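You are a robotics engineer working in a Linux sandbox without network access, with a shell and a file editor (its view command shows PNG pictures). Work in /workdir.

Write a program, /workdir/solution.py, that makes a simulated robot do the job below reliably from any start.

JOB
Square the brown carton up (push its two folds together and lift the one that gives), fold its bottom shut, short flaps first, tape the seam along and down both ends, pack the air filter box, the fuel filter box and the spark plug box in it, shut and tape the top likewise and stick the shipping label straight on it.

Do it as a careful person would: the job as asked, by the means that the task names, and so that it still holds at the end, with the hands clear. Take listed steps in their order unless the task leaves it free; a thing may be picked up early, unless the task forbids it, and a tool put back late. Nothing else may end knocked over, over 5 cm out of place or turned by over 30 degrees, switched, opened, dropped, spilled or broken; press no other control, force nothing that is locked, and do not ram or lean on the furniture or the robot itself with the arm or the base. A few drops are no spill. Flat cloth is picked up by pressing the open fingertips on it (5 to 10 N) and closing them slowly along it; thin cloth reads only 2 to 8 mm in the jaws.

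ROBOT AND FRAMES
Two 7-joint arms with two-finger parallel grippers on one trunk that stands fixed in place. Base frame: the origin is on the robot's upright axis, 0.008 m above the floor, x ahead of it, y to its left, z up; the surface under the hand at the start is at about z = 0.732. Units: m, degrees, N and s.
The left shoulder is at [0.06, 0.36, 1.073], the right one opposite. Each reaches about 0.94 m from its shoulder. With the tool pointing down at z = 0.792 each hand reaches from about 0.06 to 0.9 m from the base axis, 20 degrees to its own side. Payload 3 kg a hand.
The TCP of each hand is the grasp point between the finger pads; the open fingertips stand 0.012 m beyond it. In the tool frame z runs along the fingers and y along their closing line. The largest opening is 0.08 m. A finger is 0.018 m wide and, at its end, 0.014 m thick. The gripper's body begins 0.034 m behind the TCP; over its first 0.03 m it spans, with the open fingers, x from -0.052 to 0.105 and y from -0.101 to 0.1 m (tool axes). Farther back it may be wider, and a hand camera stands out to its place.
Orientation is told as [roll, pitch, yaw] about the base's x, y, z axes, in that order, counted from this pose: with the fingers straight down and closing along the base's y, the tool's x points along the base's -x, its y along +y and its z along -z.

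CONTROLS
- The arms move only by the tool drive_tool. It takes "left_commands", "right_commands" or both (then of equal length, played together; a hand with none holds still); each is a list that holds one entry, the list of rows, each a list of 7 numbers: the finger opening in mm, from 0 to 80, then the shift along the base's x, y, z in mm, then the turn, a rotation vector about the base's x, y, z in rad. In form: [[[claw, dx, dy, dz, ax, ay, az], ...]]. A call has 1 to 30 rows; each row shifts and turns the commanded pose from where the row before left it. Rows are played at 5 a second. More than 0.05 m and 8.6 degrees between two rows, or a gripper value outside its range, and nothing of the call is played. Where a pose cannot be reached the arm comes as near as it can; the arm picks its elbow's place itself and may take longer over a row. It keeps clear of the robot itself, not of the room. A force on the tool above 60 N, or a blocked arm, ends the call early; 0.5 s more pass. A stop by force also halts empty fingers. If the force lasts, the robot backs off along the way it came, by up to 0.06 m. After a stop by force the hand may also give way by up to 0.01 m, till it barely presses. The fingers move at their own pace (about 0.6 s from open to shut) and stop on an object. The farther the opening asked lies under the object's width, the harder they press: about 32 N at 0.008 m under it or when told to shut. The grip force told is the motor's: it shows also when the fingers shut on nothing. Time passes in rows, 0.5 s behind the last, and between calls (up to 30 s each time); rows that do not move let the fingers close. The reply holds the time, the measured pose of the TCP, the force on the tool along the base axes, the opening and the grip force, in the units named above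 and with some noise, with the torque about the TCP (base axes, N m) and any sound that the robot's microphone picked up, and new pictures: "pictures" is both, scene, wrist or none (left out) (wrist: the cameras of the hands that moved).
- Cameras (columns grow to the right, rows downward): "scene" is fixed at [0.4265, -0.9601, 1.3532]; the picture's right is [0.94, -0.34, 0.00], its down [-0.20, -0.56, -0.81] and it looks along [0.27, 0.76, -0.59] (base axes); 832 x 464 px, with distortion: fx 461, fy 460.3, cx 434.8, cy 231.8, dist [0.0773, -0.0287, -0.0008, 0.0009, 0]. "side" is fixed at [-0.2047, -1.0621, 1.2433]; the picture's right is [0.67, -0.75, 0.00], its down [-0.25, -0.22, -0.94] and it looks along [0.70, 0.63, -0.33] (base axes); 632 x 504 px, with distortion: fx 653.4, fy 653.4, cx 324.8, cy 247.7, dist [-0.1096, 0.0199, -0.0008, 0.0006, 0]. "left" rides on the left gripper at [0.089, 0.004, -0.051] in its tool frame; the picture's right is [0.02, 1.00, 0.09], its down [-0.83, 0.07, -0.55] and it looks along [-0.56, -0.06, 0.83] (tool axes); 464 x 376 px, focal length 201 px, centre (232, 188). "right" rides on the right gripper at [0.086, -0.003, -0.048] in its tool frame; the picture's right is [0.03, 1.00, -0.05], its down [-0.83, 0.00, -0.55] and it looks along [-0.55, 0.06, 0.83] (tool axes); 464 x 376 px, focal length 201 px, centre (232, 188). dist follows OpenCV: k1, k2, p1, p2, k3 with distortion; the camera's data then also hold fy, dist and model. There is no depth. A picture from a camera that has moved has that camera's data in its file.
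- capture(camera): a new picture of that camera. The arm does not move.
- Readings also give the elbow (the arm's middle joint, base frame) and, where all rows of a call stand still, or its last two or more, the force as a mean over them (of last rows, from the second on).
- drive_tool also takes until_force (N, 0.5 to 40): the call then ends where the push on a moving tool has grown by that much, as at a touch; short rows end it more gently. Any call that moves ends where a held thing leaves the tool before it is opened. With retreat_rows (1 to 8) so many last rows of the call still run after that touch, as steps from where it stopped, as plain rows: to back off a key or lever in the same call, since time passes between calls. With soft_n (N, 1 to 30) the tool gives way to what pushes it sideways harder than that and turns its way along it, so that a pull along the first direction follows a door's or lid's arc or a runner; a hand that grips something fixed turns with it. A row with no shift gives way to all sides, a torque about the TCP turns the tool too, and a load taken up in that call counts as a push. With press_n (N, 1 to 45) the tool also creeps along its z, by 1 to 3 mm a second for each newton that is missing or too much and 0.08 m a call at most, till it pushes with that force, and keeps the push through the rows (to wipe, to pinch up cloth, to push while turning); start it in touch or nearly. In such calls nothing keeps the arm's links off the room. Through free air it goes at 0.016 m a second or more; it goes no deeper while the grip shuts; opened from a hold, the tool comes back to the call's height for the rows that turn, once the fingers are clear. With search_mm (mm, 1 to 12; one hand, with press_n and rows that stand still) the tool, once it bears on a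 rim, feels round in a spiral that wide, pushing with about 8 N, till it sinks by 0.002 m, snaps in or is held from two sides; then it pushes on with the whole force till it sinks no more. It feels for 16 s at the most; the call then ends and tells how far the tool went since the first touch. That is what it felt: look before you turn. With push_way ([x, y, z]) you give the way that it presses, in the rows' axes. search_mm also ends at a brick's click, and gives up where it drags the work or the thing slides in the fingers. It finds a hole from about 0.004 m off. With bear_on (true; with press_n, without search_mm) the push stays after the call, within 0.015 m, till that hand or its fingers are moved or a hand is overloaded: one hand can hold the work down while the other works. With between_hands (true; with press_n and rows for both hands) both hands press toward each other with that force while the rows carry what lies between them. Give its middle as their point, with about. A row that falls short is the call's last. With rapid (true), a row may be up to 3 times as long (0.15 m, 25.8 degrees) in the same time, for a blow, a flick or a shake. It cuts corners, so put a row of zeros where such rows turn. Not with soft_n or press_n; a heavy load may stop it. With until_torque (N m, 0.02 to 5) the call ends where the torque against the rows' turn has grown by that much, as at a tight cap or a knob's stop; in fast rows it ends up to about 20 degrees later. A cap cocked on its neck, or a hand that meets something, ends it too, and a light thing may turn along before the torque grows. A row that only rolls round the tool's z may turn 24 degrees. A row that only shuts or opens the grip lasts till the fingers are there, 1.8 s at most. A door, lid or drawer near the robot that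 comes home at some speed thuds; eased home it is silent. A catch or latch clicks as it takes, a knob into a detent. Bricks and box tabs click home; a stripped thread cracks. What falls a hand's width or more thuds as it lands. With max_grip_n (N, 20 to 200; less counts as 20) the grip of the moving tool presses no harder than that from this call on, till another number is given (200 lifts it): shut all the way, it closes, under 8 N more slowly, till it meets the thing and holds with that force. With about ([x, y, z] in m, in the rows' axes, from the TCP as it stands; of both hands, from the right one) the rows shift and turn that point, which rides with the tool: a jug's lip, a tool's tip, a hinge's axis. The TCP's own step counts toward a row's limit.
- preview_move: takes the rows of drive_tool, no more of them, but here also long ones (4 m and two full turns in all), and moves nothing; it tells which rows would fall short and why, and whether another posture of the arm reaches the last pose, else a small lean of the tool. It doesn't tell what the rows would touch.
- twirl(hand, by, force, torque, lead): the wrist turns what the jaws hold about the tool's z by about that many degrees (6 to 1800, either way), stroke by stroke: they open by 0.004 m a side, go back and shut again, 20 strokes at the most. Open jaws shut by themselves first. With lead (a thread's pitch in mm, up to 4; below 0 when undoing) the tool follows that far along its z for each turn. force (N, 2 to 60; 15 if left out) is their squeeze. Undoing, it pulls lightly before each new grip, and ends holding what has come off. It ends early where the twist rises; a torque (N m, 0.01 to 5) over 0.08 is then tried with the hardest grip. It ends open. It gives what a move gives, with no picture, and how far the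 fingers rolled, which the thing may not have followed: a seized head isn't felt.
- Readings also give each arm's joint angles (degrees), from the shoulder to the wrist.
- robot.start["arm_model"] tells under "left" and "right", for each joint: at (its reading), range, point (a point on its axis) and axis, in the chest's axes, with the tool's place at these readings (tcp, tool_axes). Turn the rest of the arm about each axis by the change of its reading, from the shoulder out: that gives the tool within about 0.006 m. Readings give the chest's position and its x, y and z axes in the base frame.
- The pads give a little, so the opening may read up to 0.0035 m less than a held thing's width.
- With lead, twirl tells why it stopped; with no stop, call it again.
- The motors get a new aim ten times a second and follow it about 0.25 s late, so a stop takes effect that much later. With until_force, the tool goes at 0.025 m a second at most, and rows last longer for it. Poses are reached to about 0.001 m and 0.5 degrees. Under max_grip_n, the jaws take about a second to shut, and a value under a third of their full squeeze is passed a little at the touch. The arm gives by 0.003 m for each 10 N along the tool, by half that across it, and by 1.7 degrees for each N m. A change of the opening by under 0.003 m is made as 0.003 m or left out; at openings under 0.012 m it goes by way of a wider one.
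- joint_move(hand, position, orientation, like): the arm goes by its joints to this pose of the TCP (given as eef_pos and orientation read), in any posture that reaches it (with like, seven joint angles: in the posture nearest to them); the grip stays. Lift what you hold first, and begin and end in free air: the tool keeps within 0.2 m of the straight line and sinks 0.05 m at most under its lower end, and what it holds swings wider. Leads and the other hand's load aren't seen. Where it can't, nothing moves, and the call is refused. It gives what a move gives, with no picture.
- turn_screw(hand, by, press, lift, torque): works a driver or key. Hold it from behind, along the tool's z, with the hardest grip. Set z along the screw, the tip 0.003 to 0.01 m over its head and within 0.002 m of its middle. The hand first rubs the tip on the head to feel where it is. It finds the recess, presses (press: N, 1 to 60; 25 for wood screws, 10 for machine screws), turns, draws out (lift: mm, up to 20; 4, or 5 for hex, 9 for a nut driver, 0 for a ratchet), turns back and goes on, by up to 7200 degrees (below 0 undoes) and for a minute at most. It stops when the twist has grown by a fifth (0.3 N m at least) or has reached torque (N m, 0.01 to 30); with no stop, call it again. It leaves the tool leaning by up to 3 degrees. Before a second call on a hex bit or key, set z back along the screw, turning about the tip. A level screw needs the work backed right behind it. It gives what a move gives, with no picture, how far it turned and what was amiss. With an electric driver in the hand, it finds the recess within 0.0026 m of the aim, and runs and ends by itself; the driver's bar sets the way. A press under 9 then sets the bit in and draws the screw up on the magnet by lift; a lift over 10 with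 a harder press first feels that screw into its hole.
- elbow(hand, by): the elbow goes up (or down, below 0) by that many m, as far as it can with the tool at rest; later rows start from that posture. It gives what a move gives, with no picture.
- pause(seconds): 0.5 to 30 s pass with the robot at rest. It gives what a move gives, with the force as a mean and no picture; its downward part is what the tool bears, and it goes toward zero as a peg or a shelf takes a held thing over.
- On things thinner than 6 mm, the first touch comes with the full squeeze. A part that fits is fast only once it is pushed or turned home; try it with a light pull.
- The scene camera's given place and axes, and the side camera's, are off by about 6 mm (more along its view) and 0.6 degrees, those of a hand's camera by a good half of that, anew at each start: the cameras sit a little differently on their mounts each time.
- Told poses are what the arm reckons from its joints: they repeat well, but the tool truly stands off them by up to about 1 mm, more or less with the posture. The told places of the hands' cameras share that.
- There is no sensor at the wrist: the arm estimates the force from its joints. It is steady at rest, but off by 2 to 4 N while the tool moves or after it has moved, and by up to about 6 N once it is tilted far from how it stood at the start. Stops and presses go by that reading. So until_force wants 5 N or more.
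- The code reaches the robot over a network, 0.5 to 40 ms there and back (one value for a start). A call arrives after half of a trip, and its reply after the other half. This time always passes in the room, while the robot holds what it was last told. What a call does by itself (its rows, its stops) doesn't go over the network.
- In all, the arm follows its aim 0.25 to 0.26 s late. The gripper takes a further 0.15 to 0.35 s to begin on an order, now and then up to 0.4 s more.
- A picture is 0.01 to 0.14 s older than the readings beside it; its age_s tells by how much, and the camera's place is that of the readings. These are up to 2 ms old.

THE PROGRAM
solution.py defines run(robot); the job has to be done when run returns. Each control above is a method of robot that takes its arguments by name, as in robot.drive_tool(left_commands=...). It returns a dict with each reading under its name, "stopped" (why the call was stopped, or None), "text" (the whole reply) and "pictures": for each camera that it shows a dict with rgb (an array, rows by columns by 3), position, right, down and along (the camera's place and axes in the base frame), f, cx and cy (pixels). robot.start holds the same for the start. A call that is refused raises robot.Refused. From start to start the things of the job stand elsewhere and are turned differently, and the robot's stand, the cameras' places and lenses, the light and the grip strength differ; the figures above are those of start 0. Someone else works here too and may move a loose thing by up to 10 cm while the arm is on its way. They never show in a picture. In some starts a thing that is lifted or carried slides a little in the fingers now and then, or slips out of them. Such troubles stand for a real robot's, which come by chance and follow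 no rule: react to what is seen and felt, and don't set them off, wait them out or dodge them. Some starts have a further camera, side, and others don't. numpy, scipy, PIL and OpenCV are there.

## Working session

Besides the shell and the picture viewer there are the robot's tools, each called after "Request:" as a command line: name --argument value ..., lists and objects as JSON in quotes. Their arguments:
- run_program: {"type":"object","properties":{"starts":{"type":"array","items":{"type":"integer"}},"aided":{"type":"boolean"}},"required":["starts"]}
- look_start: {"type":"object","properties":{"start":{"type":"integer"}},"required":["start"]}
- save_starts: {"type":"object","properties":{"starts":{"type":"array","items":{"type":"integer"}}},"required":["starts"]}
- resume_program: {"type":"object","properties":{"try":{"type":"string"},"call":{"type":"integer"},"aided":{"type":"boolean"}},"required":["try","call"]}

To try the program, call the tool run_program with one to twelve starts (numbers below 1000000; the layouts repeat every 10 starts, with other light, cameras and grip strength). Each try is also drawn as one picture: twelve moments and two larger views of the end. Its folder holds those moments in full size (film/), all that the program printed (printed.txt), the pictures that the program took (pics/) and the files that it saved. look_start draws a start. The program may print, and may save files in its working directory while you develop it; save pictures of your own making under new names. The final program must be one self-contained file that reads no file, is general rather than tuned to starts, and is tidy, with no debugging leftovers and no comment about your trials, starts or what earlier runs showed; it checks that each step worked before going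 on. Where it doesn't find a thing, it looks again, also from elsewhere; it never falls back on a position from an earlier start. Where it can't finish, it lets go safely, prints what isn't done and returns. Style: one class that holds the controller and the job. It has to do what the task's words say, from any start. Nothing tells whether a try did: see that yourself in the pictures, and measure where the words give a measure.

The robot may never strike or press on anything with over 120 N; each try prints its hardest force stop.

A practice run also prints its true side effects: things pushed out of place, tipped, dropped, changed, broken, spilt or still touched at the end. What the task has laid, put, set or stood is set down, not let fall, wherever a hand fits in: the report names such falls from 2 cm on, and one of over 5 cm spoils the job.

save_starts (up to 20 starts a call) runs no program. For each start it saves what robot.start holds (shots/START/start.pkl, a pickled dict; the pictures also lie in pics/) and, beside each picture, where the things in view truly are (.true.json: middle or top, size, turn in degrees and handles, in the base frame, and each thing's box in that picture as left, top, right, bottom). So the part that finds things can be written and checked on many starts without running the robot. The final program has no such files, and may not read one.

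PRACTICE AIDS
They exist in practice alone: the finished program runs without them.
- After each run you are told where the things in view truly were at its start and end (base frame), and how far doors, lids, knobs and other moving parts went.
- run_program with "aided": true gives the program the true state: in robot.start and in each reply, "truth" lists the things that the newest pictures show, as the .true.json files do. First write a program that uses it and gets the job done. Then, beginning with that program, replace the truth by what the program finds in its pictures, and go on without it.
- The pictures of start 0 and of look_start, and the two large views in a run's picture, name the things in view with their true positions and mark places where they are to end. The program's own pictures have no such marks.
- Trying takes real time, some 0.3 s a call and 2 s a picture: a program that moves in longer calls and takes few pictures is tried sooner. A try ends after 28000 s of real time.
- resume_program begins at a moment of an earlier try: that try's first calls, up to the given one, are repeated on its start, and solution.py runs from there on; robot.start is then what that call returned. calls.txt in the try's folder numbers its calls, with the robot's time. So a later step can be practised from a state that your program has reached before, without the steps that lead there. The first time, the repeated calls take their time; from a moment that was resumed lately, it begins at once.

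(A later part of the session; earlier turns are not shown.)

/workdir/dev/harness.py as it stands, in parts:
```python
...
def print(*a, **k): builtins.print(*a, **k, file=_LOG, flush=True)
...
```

Request:
resume_program --try "084_start20" --call 45

```text
start 20: the program crashed; ended at 661 s after 435 calls; force stops 0; side effects: air filter box broken; picture: runs/091_start20/film.png
truly, at the start (base frame, m): brown carton middle [0.66, -0.335, 0.734], turned -97.0 degrees; air filter box middle [0.63, -0.12, 0.751], turned -107.0 degrees; brown carton inside top [0.615, -0.33, 0.81], turned -97.0 degrees; fuel filter box middle [0.738, -0.162, 0.751], turned 170.0 degrees; spark plug box middle [0.693, 0.0, 0.745], turned 77.0 degrees; shipping label middle [0.796, -0.023, 0.807], turned -119.0 degrees; brown carton back bottom flap middle [0.553, -0.473, 0.743], turned to 0.0 degrees (shut 90.0, open 0.0); brown carton right bottom flap middle [0.552, -0.508, 0.736], turned to -0.0 degrees (shut 90.0, open 0.0); brown carton front bottom flap middle [0.571, -0.324, 0.734], turned to 0.0 degrees (shut 90.0, open 0.0); brown carton back wall middle [0.641, -0.484, 0.743], turned to 178.0 degrees (shut 90.0, open 0.0); brown carton left bottom flap middle [0.58, -0.29, 0.74], turned to 0.0 degrees (shut 90.0, open 0.0); brown carton right wall middle [0.636, -0.519, 0.736], turned to 2.0 degrees (shut 90.0, open 0.0); label feeder middle [0.819, -0.035, 0.769], turned -119.0 degrees; brown carton left wall middle [0.664, -0.301, 0.74], turned to 2.0 degrees (shut 90.0, open 0.0); brown carton back top flap middle [0.729, -0.495, 0.743], turned to 0.0 degrees (shut 90.0, open 0.0); brown carton right top flap middle [0.72, -0.53, 0.736],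 turned to -0.0 degrees (shut 90.0, open 0.0)
truly, at the end (base frame, m): air filter box middle [0.627, -0.125, 0.751], turned -107.0 degrees; brown carton inside top [0.615, -0.33, 0.81], turned -97.0 degrees; fuel filter box middle [0.738, -0.162, 0.751], turned 170.0 degrees; spark plug box middle [0.693, 0.0, 0.745], turned 77.0 degrees; shipping label middle [0.796, -0.023, 0.807], turned -119.0 degrees; brown carton left bottom flap middle [0.58, -0.29, 0.74], turned to 0.0 degrees (shut 90.0, open 0.0); brown carton left wall middle [0.664, -0.301, 0.74], turned to 2.0 degrees (shut 90.0, open 0.0); label feeder middle [0.819, -0.035, 0.769], turned -119.0 degrees; brown carton front bottom flap middle [0.571, -0.324, 0.734], turned to 0.0 degrees (shut 90.0, open 0.0); brown carton left top flap middle [0.748, -0.311, 0.74], turned to 0.0 degrees (shut 90.0, open 0.0); brown carton front top flap middle [0.748, -0.347, 0.734], turned to 0.0 degrees (shut 90.0, open 0.0); brown carton back bottom flap middle [0.553, -0.473, 0.743], turned to 0.0 degrees (shut 90.0, open 0.0); brown carton right bottom flap middle [0.552, -0.508, 0.736], turned to -0.0 degrees (shut 90.0, open 0.0); brown carton back wall middle [0.641, -0.484, 0.743], turned to 178.0 degrees (shut 90.0, open 0.0); brown carton right wall middle [0.636, -0.519, 0.736], turned to 2.0 degrees (shut 90.0, open 0.0); brown carton back top flap middle [0.729, -0.495, 0.743], turned to 0.0 degrees (shut 90.0, open 0.0)
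truly, parts that move: brown carton back bottom flap turns from 90 (shut) to 0 (open) degrees: 0 at the start, 0 to 0 on the way, 0 at the end; brown carton right bottom flap turns from 90 (shut) to 0 (open) degrees: -0 at the start, -0 to -0 on the way, -0 at the end; brown carton front bottom flap turns from 90 (shut) to 0 (open) degrees: 0 at the start, 0 to 0 on the way, 0 at the end; brown carton back wall turns from 90 (shut) to 0 (open) degrees: 178 at the start, 178 to 178 on the way, 178 at the end; brown carton left bottom flap turns from 90 (shut) to 0 (open) degrees: 0 at the start, 0 to 0 on the way, 0 at the end; brown carton right wall turns from 90 (shut) to 0 (open) degrees: 2 at the start, 2 to 2 on the way, 2 at the end; brown carton left wall turns from 90 (shut) to 0 (open) degrees: 2 at the start, 2 to 2 on the way, 2 at the end; brown carton back top flap turns from 90 (shut) to 0 (open) degrees: 0 at the start, 0 to 0 on the way, 0 at the end
test only
```

```bash
cd /workdir && cat runs/091*/log.txt
```

```text
1.7/9.9
1.7/10.3
36.169230769230765

still3 
 d2 2.1>0.9/4.5 1.8>0.6/3.8 2.4>0.9/7.3 1.7>-0.2/0.1! W32.7 
 d2.5 2.4>0.0/2.0 2.6>-0.2/7.4 2.3>0.2/2.0 2.6>-0.2/7.6 
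 d3 3.4>1.0/4.0 3.0>-3.9/19.9!,-0.1/0.0 W27.4 2.7>1.1/3.6 3.0>1.1/8.5 
 d3.5 3.2>1.3/8.1 3.5>1.6/6.6 3.4>1.5/6.8 3.4>1.5/6.9 
 d4 4.2>2.3/12.4 4.5>2.3/14.7 4.4>2.2/13.5 4.4>2.2/14.4 
 d5 5.5>2.9/17.3 5.1>2.5/15.3 5.1>2.5/14.4 5.0>2.4/15.6 
single 
 d2 2.2>0.3/1.8 2.5>-0.4/31.9 2.1>-0.1/7.3 1.7>0.1/0.0 
 d2.5 2.8>-0.1/32.4! W37.7 2.6>0.6/0.1 2.5>0.5/0.0 2.5>0.5/0.1 
 d3 2.6>0.6/0.0 2.6>0.6/0.1 2.5>0.5/0.0 2.5>0.5/0.0 
 d3.5 3.6>-0.4/0.0 3.6>-0.4/0.1 3.5>0.5/0.1 3.5>0.5/0.0 
 d4 3.6>-0.4/0.2 3.6>-0.4/0.0 3.5>0.5/0.0 3.5>0.5/0.1 
 d5 4.6>0.6/0.2 4.6>0.6/0.0 4.5>0.5/0.0 4.5>0.5/0.1 
lower 
 d2 1.6>1.6/0.1 1.6>1.6/0.0 1.5>1.5/0.1 1.5>1.5/0.1 
 d2.5 2.6>0.6/0.0 2.6>0.6/0.0 2.5>1.5/0.2 2.5>1.5/0.0 
 d3 2.6>0.6/0.1 2.6>0.6/0.0 2.5>1.5/0.1 2.5>1.5/0.1 
 d3.5 3.6>1.6/0.0 3.6>1.6/0.2 3.5>1.5/0.1 3.5>1.5/0.0 
 d4 3.6>1.6/0.1 3.6>1.6/0.1 3.5>1.5/0.1 3.5>1.5/0.1 
 d5 4.6>0.6/0.1 4.6>0.6/0.0 4.5>1.5/0.1 4.5>1.5/0.0 
max20 
 d2 1.6>0.6/0.1 1.6>0.3/0.1 1.5>0.2/0.1 1.5>-0.2/0.0 
 d2.5 2.3>1.7/0.0 2.2>0.5/0.1 2.2>0.5/0.1 2.1>-0.6/0.1 
 d3 3.3>-0.4/0.0 3.2>0.5/0.0 3.2>0.5/0.1 3.1>0.4/0.0 
 d3.5 3.3>-0.4/0.0 3.2>-0.5/0.0 3.2>1.5/0.2 3.1>0.4/0.0 
 d4 4.3>-0.4/0.1 4.2>-0.2/0.0 3.8>1.5/0.0 3.8>0.4/0.1 
 d5 4.9>0.5/0.1 4.9>1.5/0.0 4.8>-0.6/0.1 4.8>0.4/0.0 
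moving 
 d2 1.9>0.2/0.0 1.9>0.2/0.1 1.8>0.1/0.0 1.8>0.1/0.1 
 d2.5 2.9>0.6/0.0 2.9>0.6/0.1 2.8>0.5/0.1 2.8>0.5/0.0 
 d3 2.9>0.6/0.0 2.9>0.6/0.0 2.8>0.5/0.0 2.8>0.5/0.2 
 d3.5 3.9>0.5/0.1 3.9>0.5/0.0 3.8>0.4/0.1 3.8>0.4/0.0 
 d4 3.9>0.5/0.1 3.9>0.5/0.1 3.8>0.4/0.1 3.8>0.4/0.1 
 d5 4.9>0.5/0.0 4.9>0.5/0.0 4.8>0.4/0.1 4.8>0.4/0.2 
```

```bash
cd /workdir
cat > dev/g3.py <<'EOF'
import numpy as np
def run(robot):
    out = open('log.txt', 'w'); h = 'left'; W = 51
    def rows(R, **k): return robot.drive_tool(**{h + '_commands': [[[float(x) for x in (list(r) + [0] * 7)[:7]] for r in R]]}, **k)
    g = lambda r: r[h + '_finger_gap'] * 1000
    F = lambda r: r[h + '_grasp_force']
    def S(r): return f"{W - g(r):.1f}/{F(r):.1f}" + '!' * bool(r['stopped']) + 'CRACK' * ('crack' in r['text'])
    def P(*a, **k): print(*a, **k, file=out, flush=True)
    for d, back in ((2, 0), (3, 0.3), (4, 1.3)):
        for k, rock in ((3, 0.02), (2, 0.02), (4, 0.02), (3, 0)):
            P(f'\n d{d} k{k} {rock}', end=' ')
            for rep in range(4):
                a = rows([[W + 6]] * 2 + [[W + 6, 0, 0, 3]], max_grip_n=200); g0 = g(a); N = g0 - round(g0 - (W - d)) - 0.3
                spin = [rock, -rock, 0][:k - 1] if k != 4 else [rock, -2 * rock, 2 * rock]
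                r = rows([[N, 0, 0, -3]] + [[N, 0, 0, 0, 0.95 * s, -0.3 * s] for s in spin] + [[W - back, 0, 0, 0, -0.95 * sum(spin), 0.3 * sum(spin)], [W - back]])
                P(S(r), end='')
                if F(r) > 1: q = rows([[g(r) - 1.2]] * 6, max_grip_n=20); P('>' + S(q), end='')
                P(f" t{r['t'] - a['t']:.1f}", end=' | ')
    rows([[70]] * 2)
    raise SystemExit('test only')
EOF
cp dev/g3.py solution.py
```

```text
(no output)
```

Request:
resume_program --try "084_start20" --call 45

```text
start 20: the program crashed; ended at 253 s after 98 calls; force stops 0; side effects: air filter box broken; picture: runs/092_start20/film.png
truly, at the start (base frame, m): brown carton middle [0.66, -0.335, 0.734], turned -97.0 degrees; air filter box middle [0.63, -0.12, 0.751], turned -107.0 degrees; brown carton inside top [0.615, -0.33, 0.81], turned -97.0 degrees; fuel filter box middle [0.738, -0.162, 0.751], turned 170.0 degrees; spark plug box middle [0.693, 0.0, 0.745], turned 77.0 degrees; shipping label middle [0.796, -0.023, 0.807], turned -119.0 degrees; brown carton back bottom flap middle [0.553, -0.473, 0.743], turned to 0.0 degrees (shut 90.0, open 0.0); brown carton right bottom flap middle [0.552, -0.508, 0.736], turned to -0.0 degrees (shut 90.0, open 0.0); brown carton front bottom flap middle [0.571, -0.324, 0.734], turned to 0.0 degrees (shut 90.0, open 0.0); brown carton back wall middle [0.641, -0.484, 0.743], turned to 178.0 degrees (shut 90.0, open 0.0); brown carton left bottom flap middle [0.58, -0.29, 0.74], turned to 0.0 degrees (shut 90.0, open 0.0); brown carton right wall middle [0.636, -0.519, 0.736], turned to 2.0 degrees (shut 90.0, open 0.0); label feeder middle [0.819, -0.035, 0.769], turned -119.0 degrees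; brown carton left wall middle [0.664, -0.301, 0.74], turned to 2.0 degrees (shut 90.0, open 0.0); brown carton back top flap middle [0.729, -0.495, 0.743], turned to 0.0 degrees (shut 90.0, open 0.0); brown carton right top flap middle [0.72, -0.53, 0.736], turned to -0.0 degrees (shut 90.0, open 0.0)
truly, at the end (base frame, m): air filter box middle [0.628, -0.124, 0.751], turned -107.0 degrees; brown carton inside top [0.615, -0.33, 0.81], turned -97.0 degrees; fuel filter box middle [0.738, -0.162, 0.751], turned 170.0 degrees; spark plug box middle [0.693, 0.0, 0.745], turned 77.0 degrees; shipping label middle [0.796, -0.023, 0.807], turned -119.0 degrees; brown carton left bottom flap middle [0.58, -0.29, 0.74], turned to 0.0 degrees (shut 90.0, open 0.0); brown carton left wall middle [0.664, -0.301, 0.74], turned to 2.0 degrees (shut 90.0, open 0.0); label feeder middle [0.819, -0.035, 0.769], turned -119.0 degrees; brown carton front bottom flap middle [0.571, -0.324, 0.734], turned to 0.0 degrees (shut 90.0, open 0.0); brown carton left top flap middle [0.748, -0.311, 0.74], turned to 0.0 degrees (shut 90.0, open 0.0); brown carton front top flap middle [0.748, -0.347, 0.734], turned to 0.0 degrees (shut 90.0, open 0.0); brown carton back bottom flap middle [0.553, -0.473, 0.743], turned to 0.0 degrees (shut 90.0, open 0.0); brown carton right bottom flap middle [0.552, -0.508, 0.736], turned to -0.0 degrees (shut 90.0, open 0.0); brown carton back wall middle [0.641, -0.484, 0.743], turned to 178.0 degrees (shut 90.0, open 0.0); brown carton right wall middle [0.636, -0.519, 0.736], turned to 2.0 degrees (shut 90.0, open 0.0); brown carton back top flap middle [0.729, -0.495, 0.743], turned to 0.0 degrees (shut 90.0, open 0.0)
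truly, parts that move: brown carton back bottom flap turns from 90 (shut) to 0 (open) degrees: 0 at the start, 0 to 0 on the way, 0 at the end; brown carton right bottom flap turns from 90 (shut) to 0 (open) degrees: -0 at the start, -0 to -0 on the way, -0 at the end; brown carton front bottom flap turns from 90 (shut) to 0 (open) degrees: 0 at the start, 0 to 0 on the way, 0 at the end; brown carton back wall turns from 90 (shut) to 0 (open) degrees: 178 at the start, 178 to 178 on the way, 178 at the end; brown carton left bottom flap turns from 90 (shut) to 0 (open) degrees: 0 at the start, 0 to 0 on the way, 0 at the end; brown carton right wall turns from 90 (shut) to 0 (open) degrees: 2 at the start, 2 to 2 on the way, 2 at the end; brown carton left wall turns from 90 (shut) to 0 (open) degrees: 2 at the start, 2 to 2 on the way, 2 at the end; brown carton back top flap turns from 90 (shut) to 0 (open) degrees: 0 at the start, 0 to 0 on the way, 0 at the end
test only
```

```bash
cd /workdir && cat runs/092*/log.txt
```

```text
 d2 k3 0.02 -1.0/0.1 t2.0 | -0.7/0.1 t2.2 | -0.7/0.0 t2.1 | -0.7/0.0 t2.0 | 
 d2 k2 0.02 1.7/2.0>3.4/0.0CRACK t1.3 | -0.7/0.2 t1.8 | -0.7/0.2 t1.8 | -0.7/0.1 t2.1 | 
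 d2 k4 0.02 -0.7/0.1 t1.7 | -0.7/0.1 t2.2 | -0.7/0.1 t2.2 | -0.7/0.1 t1.7 | 
 d2 k3 0 -0.7/0.0 t2.0 | -0.7/0.1 t2.0 | -0.7/0.1 t2.0 | -0.7/0.1 t2.1 | 
 d3 k3 0.02 0.3/0.0 t1.5 | 0.3/0.1 t2.0 | 0.3/0.1 t2.0 | 0.3/0.0 t2.0 | 
 d3 k2 0.02 0.3/0.1 t1.8 | 0.3/0.1 t1.8 | 0.3/0.1 t1.9 | 0.3/0.1 t1.8 | 
 d3 k4 0.02 0.3/0.1 t1.7 | 0.3/0.0 t2.2 | 0.3/0.0 t1.7 | 0.3/0.1 t2.2 | 
 d3 k3 0 0.3/0.1 t2.0 | 0.3/0.1 t2.0 | 0.3/0.1 t1.5 | 0.3/0.1 t2.0 | 
 d4 k3 0.02 1.4/0.1 t2.1 | 1.4/0.1 t1.5 | 1.4/0.0 t1.5 | 1.4/0.0 t1.5 | 
 d4 k2 0.02 1.4/0.1 t1.8 | 1.4/0.0 t1.3 | 1.0/0.1 t1.8 | 1.0/0.1 t1.3 | 
 d4 k4 0.02 1.0/0.1 t1.7 | 1.0/0.0 t2.2 | 1.0/0.0 t1.7 | 1.0/0.2 t1.7 | 
 d4 k3 0 1.0/0.1 t1.5 | 1.0/0.1 t2.0 | 1.0/0.1 t1.5 | 1.0/0.1 t2.0 | 
```

```bash
cd /workdir
cat > dev/g4.py <<'EOF'
import numpy as np
def run(robot):
    out = open('log.txt', 'w')
    T = {t['name']: t for t in robot.start['truth']}
    def P(*a, **k): print(*a, **k, file=out, flush=True)
    for name in ('air filter box', 'fuel filter box'):
        if name not in T: continue
        p = np.array(T[name]['centre']) + [0, 0, 0.015]; W = sorted(T[name]['size'])[1] * 1000; yaw = (T[name]['yaw'] + 110) % 180 - 110
        h = 'left' if p[1] > -0.14 else 'right'; ax = np.array([-np.sin(np.radians(yaw)), np.cos(np.radians(yaw))])
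        g = lambda r: r[h + '_finger_gap'] * 1000
        def S(r): return f"{W - g(r):.1f}/{r[h + '_grasp_force']:.0f}" + '!' * bool(r['stopped']) + 'CRACK' * ('crack' in r['text'])
        def rows(R, **k): return robot.drive_tool(**{h + '_commands': [[[float(x) for x in (list(r) + [0] * 7)[:7]] for r in R]]}, **k)
        try: robot.joint_move(hand=h, position=[p[0] - 0.03, p[1], p[2] + 0.18], orientation=[0, 0, yaw])
        except robot.Refused: continue
        rows([[80, 10, 0, -30]] * 3 + [[W + 20, 0, 0, -30]] * 3, until_force=10)
        P('\n', name, W, h, end=': ')
        for k in range(8):
            a = rows([[W + 5]] * 2, max_grip_n=200)
            R = [[N, 0, 0, 0, *(0.02 * (-1) ** i * ax)] for i, N in enumerate(np.linspace(W - 2.2, W - 4.3, 8))]
            r = rows(R); q = rows([[W - 4.3]] * 6, max_grip_n=20)
            P(S(r) + '>' + S(q), f"t{r['t'] - a['t']:.1f}", end=' | ')
            if r['stopped'] or q['stopped']: break
        rows([[W + 20]]); rows([[W + 20, -5, 0, 30]] * 6); robot.joint_move(hand=h, position=[0.5, 0.4 * (1 if h == 'left' else -1), 1.0], orientation=[0, 0, 0])
    raise SystemExit('test only')
EOF
cp dev/g4.py solution.py
```

```text
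(no output)
```

Request:
run_program --starts '[20,40]' --aided true

```text
start 20: the program crashed; ended at 52 s after 22 calls; force stops 0; side effects: air filter box broken; fuel filter box broken; picture: runs/093_start20/film.png
truly, at the start (base frame, m): brown carton middle [0.66, -0.335, 0.734], turned -97.0 degrees; air filter box middle [0.63, -0.12, 0.751], turned -107.0 degrees; brown carton inside top [0.615, -0.33, 0.81], turned -97.0 degrees; fuel filter box middle [0.738, -0.162, 0.751], turned 170.0 degrees; spark plug box middle [0.693, 0.0, 0.745], turned 77.0 degrees; shipping label middle [0.796, -0.023, 0.807], turned -119.0 degrees; brown carton back bottom flap middle [0.553, -0.473, 0.743], turned to 0.0 degrees (shut 90.0, open 0.0); brown carton right bottom flap middle [0.552, -0.508, 0.736], turned to -0.0 degrees (shut 90.0, open 0.0); brown carton front bottom flap middle [0.571, -0.324, 0.734], turned to 0.0 degrees (shut 90.0, open 0.0); brown carton back wall middle [0.641, -0.484, 0.743], turned to 178.0 degrees (shut 90.0, open 0.0); brown carton left bottom flap middle [0.58, -0.29, 0.74], turned to 0.0 degrees (shut 90.0, open 0.0); brown carton right wall middle [0.636, -0.519, 0.736], turned to 2.0 degrees (shut 90.0, open 0.0); label feeder middle [0.819, -0.035, 0.769], turned -119.0 degrees; brown carton left wall middle [0.664, -0.301, 0.74], turned to 2.0 degrees (shut 90.0, open 0.0); brown carton back top flap middle [0.729, -0.495, 0.743], turned to 0.0 degrees (shut 90.0, open 0.0); brown carton right top flap middle [0.72, -0.53, 0.736], turned to -0.0 degrees (shut 90.0, open 0.0)
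truly, at the end (base frame, m): brown carton middle [0.66, -0.335, 0.734], turned -97.0 degrees; air filter box middle [0.63, -0.121, 0.751], turned -107.0 degrees; brown carton inside top [0.615, -0.33, 0.81], turned -97.0 degrees; fuel filter box middle [0.738, -0.161, 0.751], turned 170.0 degrees; spark plug box middle [0.693, 0.0, 0.745], turned 77.0 degrees; shipping label middle [0.796, -0.023, 0.807], turned -119.0 degrees; brown carton back bottom flap middle [0.553, -0.473, 0.743], turned to 0.0 degrees (shut 90.0, open 0.0); brown carton front bottom flap middle [0.571, -0.324, 0.734], turned to 0.0 degrees (shut 90.0, open 0.0); brown carton right bottom flap middle [0.552, -0.508, 0.736], turned to -0.0 degrees (shut 90.0, open 0.0); brown carton left bottom flap middle [0.58, -0.29, 0.74], turned to 0.0 degrees (shut 90.0, open 0.0); brown carton back wall middle [0.641, -0.484, 0.743], turned to 178.0 degrees (shut 90.0, open 0.0); brown carton right wall middle [0.636, -0.519, 0.736], turned to 2.0 degrees (shut 90.0, open 0.0); brown carton left wall middle [0.664, -0.301, 0.74], turned to 2.0 degrees (shut 90.0, open 0.0); brown carton back top flap middle [0.729, -0.495, 0.743], turned to 0.0 degrees (shut 90.0, open 0.0); brown carton right top flap middle [0.72, -0.53, 0.736], turned to -0.0 degrees (shut 90.0, open 0.0); brown carton front top flap middle [0.748, -0.347, 0.734], turned to 0.0 degrees (shut 90.0, open 0.0)
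truly, parts that move: brown carton back bottom flap turns from 90 (shut) to 0 (open) degrees: 0 at the start, 0 to 0 on the way, 0 at the end; brown carton right bottom flap turns from 90 (shut) to 0 (open) degrees: -0 at the start, -0 to -0 on the way, -0 at the end; brown carton front bottom flap turns from 90 (shut) to 0 (open) degrees: 0 at the start, 0 to 0 on the way, 0 at the end; brown carton back wall turns from 90 (shut) to 0 (open) degrees: 178 at the start, 178 to 178 on the way, 178 at the end; brown carton left bottom flap turns from 90 (shut) to 0 (open) degrees: 0 at the start, 0 to 0 on the way, 0 at the end; brown carton right wall turns from 90 (shut) to 0 (open) degrees: 2 at the start, 2 to 2 on the way, 2 at the end; brown carton left wall turns from 90 (shut) to 0 (open) degrees: 2 at the start, 2 to 2 on the way, 2 at the end; brown carton back top flap turns from 90 (shut) to 0 (open) degrees: 0 at the start, 0 to 0 on the way, 0 at the end
test only

start 40: the program crashed; ended at 83 s after 40 calls; force stops 0; side effects: fuel filter box broken; picture: runs/093_start40/film.png
truly, at the start (base frame, m): brown carton middle [0.66, -0.335, 0.734], turned -97.0 degrees; air filter box middle [0.63, -0.12, 0.751], turned -107.0 degrees; brown carton inside top [0.615, -0.33, 0.81], turned -97.0 degrees; fuel filter box middle [0.738, -0.162, 0.751], turned 170.0 degrees; spark plug box middle [0.693, 0.0, 0.745], turned 77.0 degrees; shipping label middle [0.796, -0.023, 0.807], turned -119.0 degrees; brown carton back bottom flap middle [0.553, -0.473, 0.743], turned to 0.0 degrees (shut 90.0, open 0.0); brown carton front bottom flap middle [0.571, -0.324, 0.734], turned to 0.0 degrees (shut 90.0, open 0.0); brown carton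 left bottom flap middle [0.58, -0.29, 0.74], turned to 0.0 degrees (shut 90.0, open 0.0); brown carton right bottom flap middle [0.552, -0.508, 0.736], turned to -0.0 degrees (shut 90.0, open 0.0); brown carton back wall middle [0.641, -0.484, 0.743], turned to 178.0 degrees (shut 90.0, open 0.0); brown carton left wall middle [0.664, -0.301, 0.74], turned to 2.0 degrees (shut 90.0, open 0.0); brown carton right wall middle [0.636, -0.519, 0.736], turned to 2.0 degrees (shut 90.0, open 0.0); label feeder middle [0.819, -0.035, 0.769], turned -119.0 degrees; brown carton left top flap middle [0.748, -0.311, 0.74], turned to 0.0 degrees (shut 90.0, open 0.0); brown carton back top flap middle [0.729, -0.495, 0.743], turned to 0.0 degrees (shut 90.0, open 0.0)
truly, at the end (base frame, m): brown carton middle [0.66, -0.335, 0.734], turned -97.0 degrees; air filter box middle [0.63, -0.119, 0.751], turned -107.0 degrees; brown carton inside top [0.615, -0.33, 0.81], turned -97.0 degrees; fuel filter box middle [0.737, -0.161, 0.751], turned 170.0 degrees; spark plug box middle [0.693, 0.0, 0.745], turned 77.0 degrees; shipping label middle [0.796, -0.023, 0.807], turned -118.0 degrees; brown carton back bottom flap middle [0.553, -0.473, 0.743], turned to 0.0 degrees (shut 90.0, open 0.0); brown carton front bottom flap middle [0.571, -0.324, 0.734], turned to 0.0 degrees (shut 90.0, open 0.0); brown carton right bottom flap middle [0.552, -0.508, 0.736], turned to -0.0 degrees (shut 90.0, open 0.0); brown carton left bottom flap middle [0.58, -0.29, 0.74], turned to 0.0 degrees (shut 90.0, open 0.0); brown carton back wall middle [0.641, -0.484, 0.743], turned to 178.0 degrees (shut 90.0, open 0.0); brown carton right wall middle [0.636, -0.519, 0.736], turned to 2.0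 degrees (shut 90.0, open 0.0); brown carton left wall middle [0.664, -0.301, 0.74], turned to 2.0 degrees (shut 90.0, open 0.0); brown carton back top flap middle [0.729, -0.495, 0.743], turned to 0.0 degrees (shut 90.0, open 0.0); brown carton right top flap middle [0.72, -0.53, 0.736], turned to -0.0 degrees (shut 90.0, open 0.0); brown carton front top flap middle [0.748, -0.347, 0.734], turned to 0.0 degrees (shut 90.0, open 0.0)
truly, parts that move: brown carton back bottom flap turns from 90 (shut) to 0 (open) degrees: 0 at the start, 0 to 0 on the way, 0 at the end; brown carton front bottom flap turns from 90 (shut) to 0 (open) degrees: 0 at the start, 0 to 0 on the way, 0 at the end; brown carton left bottom flap turns from 90 (shut) to 0 (open) degrees: 0 at the start, 0 to 0 on the way, 0 at the end; brown carton right bottom flap turns from 90 (shut) to 0 (open) degrees: -0 at the start, -0 to -0 on the way, -0 at the end; brown carton back wall turns from 90 (shut) to 0 (open) degrees: 178 at the start, 178 to 178 on the way, 178 at the end; brown carton left wall turns from 90 (shut) to 0 (open) degrees: 2 at the start, 2 to 2 on the way, 2 at the end; brown carton right wall turns from 90 (shut) to 0 (open) degrees: 2 at the start, 2 to 2 on the way, 2 at the end; brown carton left top flap turns from 90 (shut) to 0 (open) degrees: 0 at the start, 0 to 0 on the way, 0 at the end
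test only
```

```bash
cd /workdir && cat runs/093*/log.txt
```

```text
 air filter box 51.0 left: 3.4/7>3.4/6 t2.6 | 3.7/1!CRACK>3.4/0 t1.4 | 
 fuel filter box 39.0 right: 2.3/7>2.3/7 t2.1 | 3.3/0!CRACK>3.3/0 t1.8 | 
 air filter box 51.0 left: 3.1/11>3.1/12 t2.1 | 3.1/12>3.1/11 t2.1 | 3.0/12>3.0/12 t2.1 | 3.0/12>3.0/12 t2.1 | 3.0/12>3.0/12 t2.1 | 3.0/11>3.0/12 t2.1 | 3.1/12>3.1/12 t2.1 | 3.0/12>3.0/12 t2.1 | 
 fuel filter box 39.0 right: 2.6/11>2.6/12 t2.1 | 3.6/0!CRACK>3.6/0 t1.7 | 
```

```bash
cd /workdir && python3 - <<'EOF'
s=open('dev/g4.py').read()
s=s.replace("        for k in range(8):\n","        first, last = W - 2.7, W - 4.1\n        for k in range(8):\n").replace("np.linspace(W - 2.2, W - 4.3, 8)","np.linspace(first, last, 8)").replace("rows([[W - 4.3]] * 6, max_grip_n=20)","rows([[last]] * 6, max_grip_n=20); first, last = min(first, g(q) - 0.7), min(last, g(q) - 1.2)")
open('dev/g4.py','w').write(s)
EOF
cp dev/g4.py solution.py
```

```text
(no output)
```

Request:
run_program --starts '[20,27]' --aided true

```text
start 20: the program crashed; ended at 43 s after 16 calls; force stops 0; side effects: air filter box broken; fuel filter box broken; picture: runs/094_start20/film.png
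truly, at the start (base frame, m): brown carton middle [0.66, -0.335, 0.734], turned -97.0 degrees; air filter box middle [0.63, -0.12, 0.751], turned -107.0 degrees; brown carton inside top [0.615, -0.33, 0.81], turned -97.0 degrees; fuel filter box middle [0.738, -0.162, 0.751], turned 170.0 degrees; spark plug box middle [0.693, 0.0, 0.745], turned 77.0 degrees; shipping label middle [0.796, -0.023, 0.807], turned -119.0 degrees; brown carton back bottom flap middle [0.553, -0.473, 0.743], turned to 0.0 degrees (shut 90.0, open 0.0); brown carton right bottom flap middle [0.552, -0.508, 0.736], turned to -0.0 degrees (shut 90.0, open 0.0); brown carton front bottom flap middle [0.571, -0.324, 0.734], turned to 0.0 degrees (shut 90.0, open 0.0); brown carton back wall middle [0.641, -0.484, 0.743], turned to 178.0 degrees (shut 90.0, open 0.0); brown carton left bottom flap middle [0.58, -0.29, 0.74], turned to 0.0 degrees (shut 90.0, open 0.0); brown carton right wall middle [0.636, -0.519, 0.736], turned to 2.0 degrees (shut 90.0, open 0.0); label feeder middle [0.819, -0.035, 0.769], turned -119.0 degrees; brown carton left wall middle [0.664, -0.301, 0.74], turned to 2.0 degrees (shut 90.0, open 0.0); brown carton back top flap middle [0.729, -0.495, 0.743], turned to 0.0 degrees (shut 90.0, open 0.0); brown carton right top flap middle [0.72, -0.53, 0.736], turned to -0.0 degrees (shut 90.0, open 0.0)
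truly, at the end (base frame, m): brown carton middle [0.66, -0.335, 0.734], turned -97.0 degrees; air filter box middle [0.63, -0.121, 0.751], turned -107.0 degrees; brown carton inside top [0.615, -0.33, 0.81], turned -97.0 degrees; fuel filter box middle [0.738, -0.161, 0.751], turned 170.0 degrees; spark plug box middle [0.693, 0.0, 0.745], turned 77.0 degrees; shipping label middle [0.796, -0.023, 0.807], turned -119.0 degrees; brown carton back bottom flap middle [0.553, -0.473, 0.743], turned to 0.0 degrees (shut 90.0, open 0.0); brown carton front bottom flap middle [0.571, -0.324, 0.734], turned to 0.0 degrees (shut 90.0, open 0.0); brown carton right bottom flap middle [0.552, -0.508, 0.736], turned to -0.0 degrees (shut 90.0, open 0.0); brown carton left bottom flap middle [0.58, -0.29, 0.74], turned to 0.0 degrees (shut 90.0, open 0.0); brown carton back wall middle [0.641, -0.484, 0.743], turned to 178.0 degrees (shut 90.0, open 0.0); brown carton right wall middle [0.636, -0.519, 0.736], turned to 2.0 degrees (shut 90.0, open 0.0); brown carton left wall middle [0.664, -0.301, 0.74], turned to 2.0 degrees (shut 90.0, open 0.0); brown carton back top flap middle [0.729, -0.495, 0.743], turned to 0.0 degrees (shut 90.0, open 0.0); brown carton right top flap middle [0.72, -0.53, 0.736], turned to -0.0 degrees (shut 90.0, open 0.0); brown carton front top flap middle [0.748, -0.347, 0.734], turned to 0.0 degrees (shut 90.0, open 0.0)
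truly, parts that move: brown carton back bottom flap turns from 90 (shut) to 0 (open) degrees: 0 at the start, 0 to 0 on the way, 0 at the end; brown carton right bottom flap turns from 90 (shut) to 0 (open) degrees: -0 at the start, -0 to -0 on the way, -0 at the end; brown carton front bottom flap turns from 90 (shut) to 0 (open) degrees: 0 at the start, 0 to 0 on the way, 0 at the end; brown carton back wall turns from 90 (shut) to 0 (open) degrees: 178 at the start, 178 to 178 on the way, 178 at the end; brown carton left bottom flap turns from 90 (shut) to 0 (open) degrees: 0 at the start, 0 to 0 on the way, 0 at the end; brown carton right wall turns from 90 (shut) to 0 (open) degrees: 2 at the start, 2 to 2 on the way, 2 at the end; brown carton left wall turns from 90 (shut) to 0 (open) degrees: 2 at the start, 2 to 2 on the way, 2 at the end; brown carton back top flap turns from 90 (shut) to 0 (open) degrees: 0 at the start, 0 to 0 on the way, 0 at the end
test only

start 27: the program crashed; ended at 66 s after 31 calls; force stops 0; side effects: fuel filter box broken; picture: runs/094_start27/film.png
truly, at the start (base frame, m): brown carton middle [0.726, -0.034, 0.739], turned -82.0 degrees; air filter box middle [0.591, 0.195, 0.759], turned 64.0 degrees; brown carton inside top [0.682, -0.041, 0.816], turned -82.0 degrees; fuel filter box middle [0.64, 0.332, 0.759], turned 108.0 degrees; spark plug box middle [0.894, 0.14, 0.752], turned 132.0 degrees; shipping label middle [0.85, 0.282, 0.812], turned -80.0 degrees; brown carton back bottom flap middle [0.659, -0.195, 0.748], turned to 0.0 degrees (shut 90.0, open 0.0); brown carton front bottom flap middle [0.638, -0.047, 0.739], turned to 0.0 degrees (shut 90.0, open 0.0); brown carton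 right bottom flap middle [0.668, -0.229, 0.742], turned to -0.0 degrees (shut 90.0, open 0.0); brown carton left bottom flap middle [0.637, -0.011, 0.746], turned to 0.0 degrees (shut 90.0, open 0.0); brown carton back wall middle [0.747, -0.183, 0.748], turned to 178.0 degrees (shut 90.0, open 0.0); brown carton right wall middle [0.752, -0.217, 0.742], turned to 2.0 degrees (shut 90.0, open 0.0); brown carton left wall middle [0.721, 0.001, 0.746], turned to 2.0 degrees (shut 90.0, open 0.0); brown carton back top flap middle [0.835, -0.17, 0.748], turned to 0.0 degrees (shut 90.0, open 0.0); brown carton right top flap middle [0.836, -0.205, 0.742], turned to -0.0 degrees (shut 90.0, open 0.0); brown carton front top flap middle [0.814, -0.021, 0.739], turned to 0.0 degrees (shut 90.0, open 0.0)
truly, at the end (base frame, m): brown carton middle [0.726, -0.034, 0.739], turned -82.0 degrees; air filter box middle [0.59, 0.195, 0.759], turned 64.0 degrees; brown carton inside top [0.682, -0.041, 0.816], turned -82.0 degrees; fuel filter box middle [0.641, 0.331, 0.759], turned 108.0 degrees; spark plug box middle [0.894, 0.14, 0.752], turned 132.0 degrees; shipping label middle [0.85, 0.282, 0.812], turned -80.0 degrees; brown carton back bottom flap middle [0.659, -0.195, 0.748], turned to 0.0 degrees (shut 90.0, open 0.0); brown carton front bottom flap middle [0.638, -0.047, 0.739], turned to 0.0 degrees (shut 90.0, open 0.0); brown carton right bottom flap middle [0.668, -0.229, 0.742], turned to -0.0 degrees (shut 90.0, open 0.0); brown carton left bottom flap middle [0.637, -0.011, 0.746], turned to 0.0 degrees (shut 90.0, open 0.0); brown carton back wall middle [0.747, -0.183, 0.748], turned to 178.0 degrees (shut 90.0, open 0.0); brown carton right wall middle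 [0.752, -0.217, 0.742], turned to 2.0 degrees (shut 90.0, open 0.0); brown carton left wall middle [0.721, 0.001, 0.746], turned to 2.0 degrees (shut 90.0, open 0.0); brown carton back top flap middle [0.835, -0.17, 0.748], turned to 0.0 degrees (shut 90.0, open 0.0); brown carton right top flap middle [0.836, -0.205, 0.742], turned to -0.0 degrees (shut 90.0, open 0.0); brown carton front top flap middle [0.814, -0.021, 0.739], turned to 0.0 degrees (shut 90.0, open 0.0)
truly, parts that move: brown carton back bottom flap turns from 90 (shut) to 0 (open) degrees: 0 at the start, 0 to 0 on the way, 0 at the end; brown carton front bottom flap turns from 90 (shut) to 0 (open) degrees: 0 at the start, 0 to 0 on the way, 0 at the end; brown carton right bottom flap turns from 90 (shut) to 0 (open) degrees: -0 at the start, -0 to -0 on the way, -0 at the end; brown carton left bottom flap turns from 90 (shut) to 0 (open) degrees: 0 at the start, 0 to 0 on the way, 0 at the end; brown carton back wall turns from 90 (shut) to 0 (open) degrees: 178 at the start, 178 to 178 on the way, 178 at the end; brown carton right wall turns from 90 (shut) to 0 (open) degrees: 2 at the start, 2 to 2 on the way, 2 at the end; brown carton left wall turns from 90 (shut) to 0 (open) degrees: 2 at the start, 2 to 2 on the way, 2 at the end; brown carton back top flap turns from 90 (shut) to 0 (open) degrees: 0 at the start, 0 to 0 on the way, 0 at the end
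test only
```

```bash
cd /workdir && cat runs/094*/log.txt
```

```text
 air filter box 51.0 left: 3.4/0!CRACK>3.4/0 t1.3 | 
 fuel filter box 39.0 right: 3.3/0!CRACK>3.3/0 t2.1 | 
 air filter box 59.0 left: 2.8/10>2.8/10 t2.1 | 2.4/7>2.4/7 t2.1 | 4.1/1!>3.7/2 t1.7 | 
 fuel filter box 45.0 left: 2.2/9>2.2/9 t2.2 | 3.0/10>3.0/10 t2.1 | 2.8/6>2.8/6 t2.1 | 4.3/0!CRACK>4.3/0 t2.5 | 
```

```bash
cd /workdir
cat > dev/g3.py <<'EOF'
import numpy as np
def run(robot):
    out = open('log.txt', 'w'); h = 'left'; W = 51
    def rows(R, **k): return robot.drive_tool(**{h + '_commands': [[[float(x) for x in (list(r) + [0] * 7)[:7]] for r in R]]}, **k)
    g = lambda r: r[h + '_finger_gap'] * 1000
    F = lambda r: r[h + '_grasp_force']
    def S(r): return f"{W - g(r):.1f}/{F(r):.1f}" + '!' * bool(r['stopped']) + 'CRACK' * ('crack' in r['text'])
    def P(*a, **k): print(*a, **k, file=out, flush=True)
    def box(): return [(t['centre'], t.get('tilt')) for t in robot.capture(camera=h)['truth'] if t['name'] == 'air filter box']
    for d in (-1, 0, 1, 1, 1, 2, 2, 2, 2, 2, 2, 2, 2, 2, 2, 2, 2, 2.5, 2.5, 2.5, 2.5):
        a = rows([[W + 5]] * 2, max_grip_n=200); g0 = g(a); T = g0 - round(g0 - (W - d))
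        r = rows([[T, 0, 0, 0, 0.019, -0.006], [T + 1.3, 0, 0, 0, -0.019, 0.006]] + [[T + 1.3]] * 3)
        P(f'T{W - T:.1f} ' + S(r), f"t{r['t'] - a['t']:.1f}", end='')
        if F(r) > 1:
            q = rows([[T + 1.3, 0, 0, 5]] * 2 + [[T + 1.3, 10], [T + 1.3, -10]] * 3); P(' up', S(q), *box(), end='')
            rows([[T + 1.3, 0, 0, -5]] * 2)
        P()
    rows([[70]] * 2)
    raise SystemExit('test only')
EOF
cp dev/g3.py solution.py
```

```text
(no output)
```

Request:
resume_program --try "084_start20" --call 45 --aided true

```text
start 20: the program crashed; ended at 197 s after 88 calls; force stops 0; side effects: none; picture: runs/095_start20/film.png
truly, at the start (base frame, m): brown carton middle [0.66, -0.335, 0.734], turned -97.0 degrees; air filter box middle [0.63, -0.12, 0.751], turned -107.0 degrees; brown carton inside top [0.615, -0.33, 0.81], turned -97.0 degrees; fuel filter box middle [0.738, -0.162, 0.751], turned 170.0 degrees; spark plug box middle [0.693, 0.0, 0.745], turned 77.0 degrees; shipping label middle [0.796, -0.023, 0.807], turned -119.0 degrees; brown carton back bottom flap middle [0.553, -0.473, 0.743], turned to 0.0 degrees (shut 90.0, open 0.0); brown carton right bottom flap middle [0.552, -0.508, 0.736], turned to -0.0 degrees (shut 90.0, open 0.0); brown carton front bottom flap middle [0.571, -0.324, 0.734], turned to 0.0 degrees (shut 90.0, open 0.0); brown carton back wall middle [0.641, -0.484, 0.743], turned to 178.0 degrees (shut 90.0, open 0.0); brown carton left bottom flap middle [0.58, -0.29, 0.74], turned to 0.0 degrees (shut 90.0, open 0.0); brown carton right wall middle [0.636, -0.519, 0.736], turned to 2.0 degrees (shut 90.0, open 0.0); label feeder middle [0.819, -0.035, 0.769], turned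 -119.0 degrees; brown carton left wall middle [0.664, -0.301, 0.74], turned to 2.0 degrees (shut 90.0, open 0.0); brown carton back top flap middle [0.729, -0.495, 0.743], turned to 0.0 degrees (shut 90.0, open 0.0); brown carton right top flap middle [0.72, -0.53, 0.736], turned to -0.0 degrees (shut 90.0, open 0.0)
truly, at the end (base frame, m): air filter box middle [0.631, -0.113, 0.751], turned -107.0 degrees; brown carton inside top [0.615, -0.33, 0.81], turned -97.0 degrees; fuel filter box middle [0.738, -0.162, 0.751], turned 170.0 degrees; spark plug box middle [0.693, 0.0, 0.745], turned 77.0 degrees; shipping label middle [0.796, -0.023, 0.807], turned -119.0 degrees; brown carton left bottom flap middle [0.58, -0.29, 0.74], turned to 0.0 degrees (shut 90.0, open 0.0); brown carton left wall middle [0.664, -0.301, 0.74], turned to 2.0 degrees (shut 90.0, open 0.0); label feeder middle [0.819, -0.035, 0.769], turned -119.0 degrees; brown carton front bottom flap middle [0.571, -0.324, 0.734], turned to 0.0 degrees (shut 90.0, open 0.0); brown carton left top flap middle [0.748, -0.311, 0.74], turned to 0.0 degrees (shut 90.0, open 0.0); brown carton front top flap middle [0.748, -0.347, 0.734], turned to 0.0 degrees (shut 90.0, open 0.0); brown carton back bottom flap middle [0.553, -0.473, 0.743], turned to 0.0 degrees (shut 90.0, open 0.0); brown carton right bottom flap middle [0.552, -0.508, 0.736], turned to -0.0 degrees (shut 90.0, open 0.0); brown carton back wall middle [0.641, -0.484, 0.743], turned to 178.0 degrees (shut 90.0, open 0.0); brown carton right wall middle [0.636, -0.519, 0.736], turned to 2.0 degrees (shut 90.0, open 0.0); brown carton back top flap middle [0.729, -0.495, 0.743], turned to 0.0 degrees (shut 90.0, open 0.0)
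truly, parts that move: brown carton back bottom flap turns from 90 (shut) to 0 (open) degrees: 0 at the start, 0 to 0 on the way, 0 at the end; brown carton right bottom flap turns from 90 (shut) to 0 (open) degrees: -0 at the start, -0 to -0 on the way, -0 at the end; brown carton front bottom flap turns from 90 (shut) to 0 (open) degrees: 0 at the start, 0 to 0 on the way, 0 at the end; brown carton back wall turns from 90 (shut) to 0 (open) degrees: 178 at the start, 178 to 178 on the way, 178 at the end; brown carton left bottom flap turns from 90 (shut) to 0 (open) degrees: 0 at the start, 0 to 0 on the way, 0 at the end; brown carton right wall turns from 90 (shut) to 0 (open) degrees: 2 at the start, 2 to 2 on the way, 2 at the end; brown carton left wall turns from 90 (shut) to 0 (open) degrees: 2 at the start, 2 to 2 on the way, 2 at the end; brown carton back top flap turns from 90 (shut) to 0 (open) degrees: 0 at the start, 0 to 0 on the way, 0 at the end
test only
```

```bash
cd /workdir && cat runs/095*/log.txt
```

```text
T-0.8 -2.0/0.1 t1.5
T0.2 -1.0/0.1 t1.5
T1.2 -0.3/1.5 t1.5 up -0.3/1.6 ([0.629, -0.119, 0.759], 3)
T0.9 -0.3/0.2 t1.5
T0.6 -0.3/0.4 t1.5
T1.6 0.3/1.0 t1.5
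T2.2 0.3/1.9 t1.5 up 0.3/2.3 ([0.63, -0.115, 0.751], 0)
T2.2 0.3/2.7 t1.6 up 0.3/3.4 ([0.63, -0.116, 0.761], 0)
T1.6 0.0/1.1 t1.5 up 0.0/1.6 ([0.63, -0.116, 0.76], 0)
T2.2 0.3/2.5 t1.5 up 0.3/2.0 ([0.631, -0.116, 0.761], 0)
T2.2 0.3/3.1 t1.5 up 0.3/2.7 ([0.63, -0.115, 0.76], 0)
T1.6 0.0/1.4 t1.5 up 0.0/1.4 ([0.63, -0.116, 0.761], 0)
T2.2 0.3/2.2 t1.6 up 0.3/2.3 ([0.63, -0.115, 0.76], 0)
T2.2 0.3/3.0 t1.5 up 0.3/3.2 ([0.631, -0.115, 0.76], 0)
T1.6 0.0/0.8 t1.5
T2.2 0.3/2.1 t1.5 up 0.3/2.4 ([0.631, -0.115, 0.761], 0)
T2.2 0.3/3.1 t1.5 up 0.3/2.5 ([0.631, -0.115, 0.76], 0)
T2.6 0.3/3.0 t1.5 up 0.3/3.6 ([0.631, -0.115, 0.761], 0)
T2.6 0.3/3.5 t1.6 up 0.3/3.8 ([0.631, -0.114, 0.761], 0)
T2.6 0.7/3.0 t1.5 up 0.7/3.0 ([0.631, -0.114, 0.761], 0)
T2.6 0.3/3.7 t1.5 up 0.3/3.2 ([0.631, -0.113, 0.76], 0)
```

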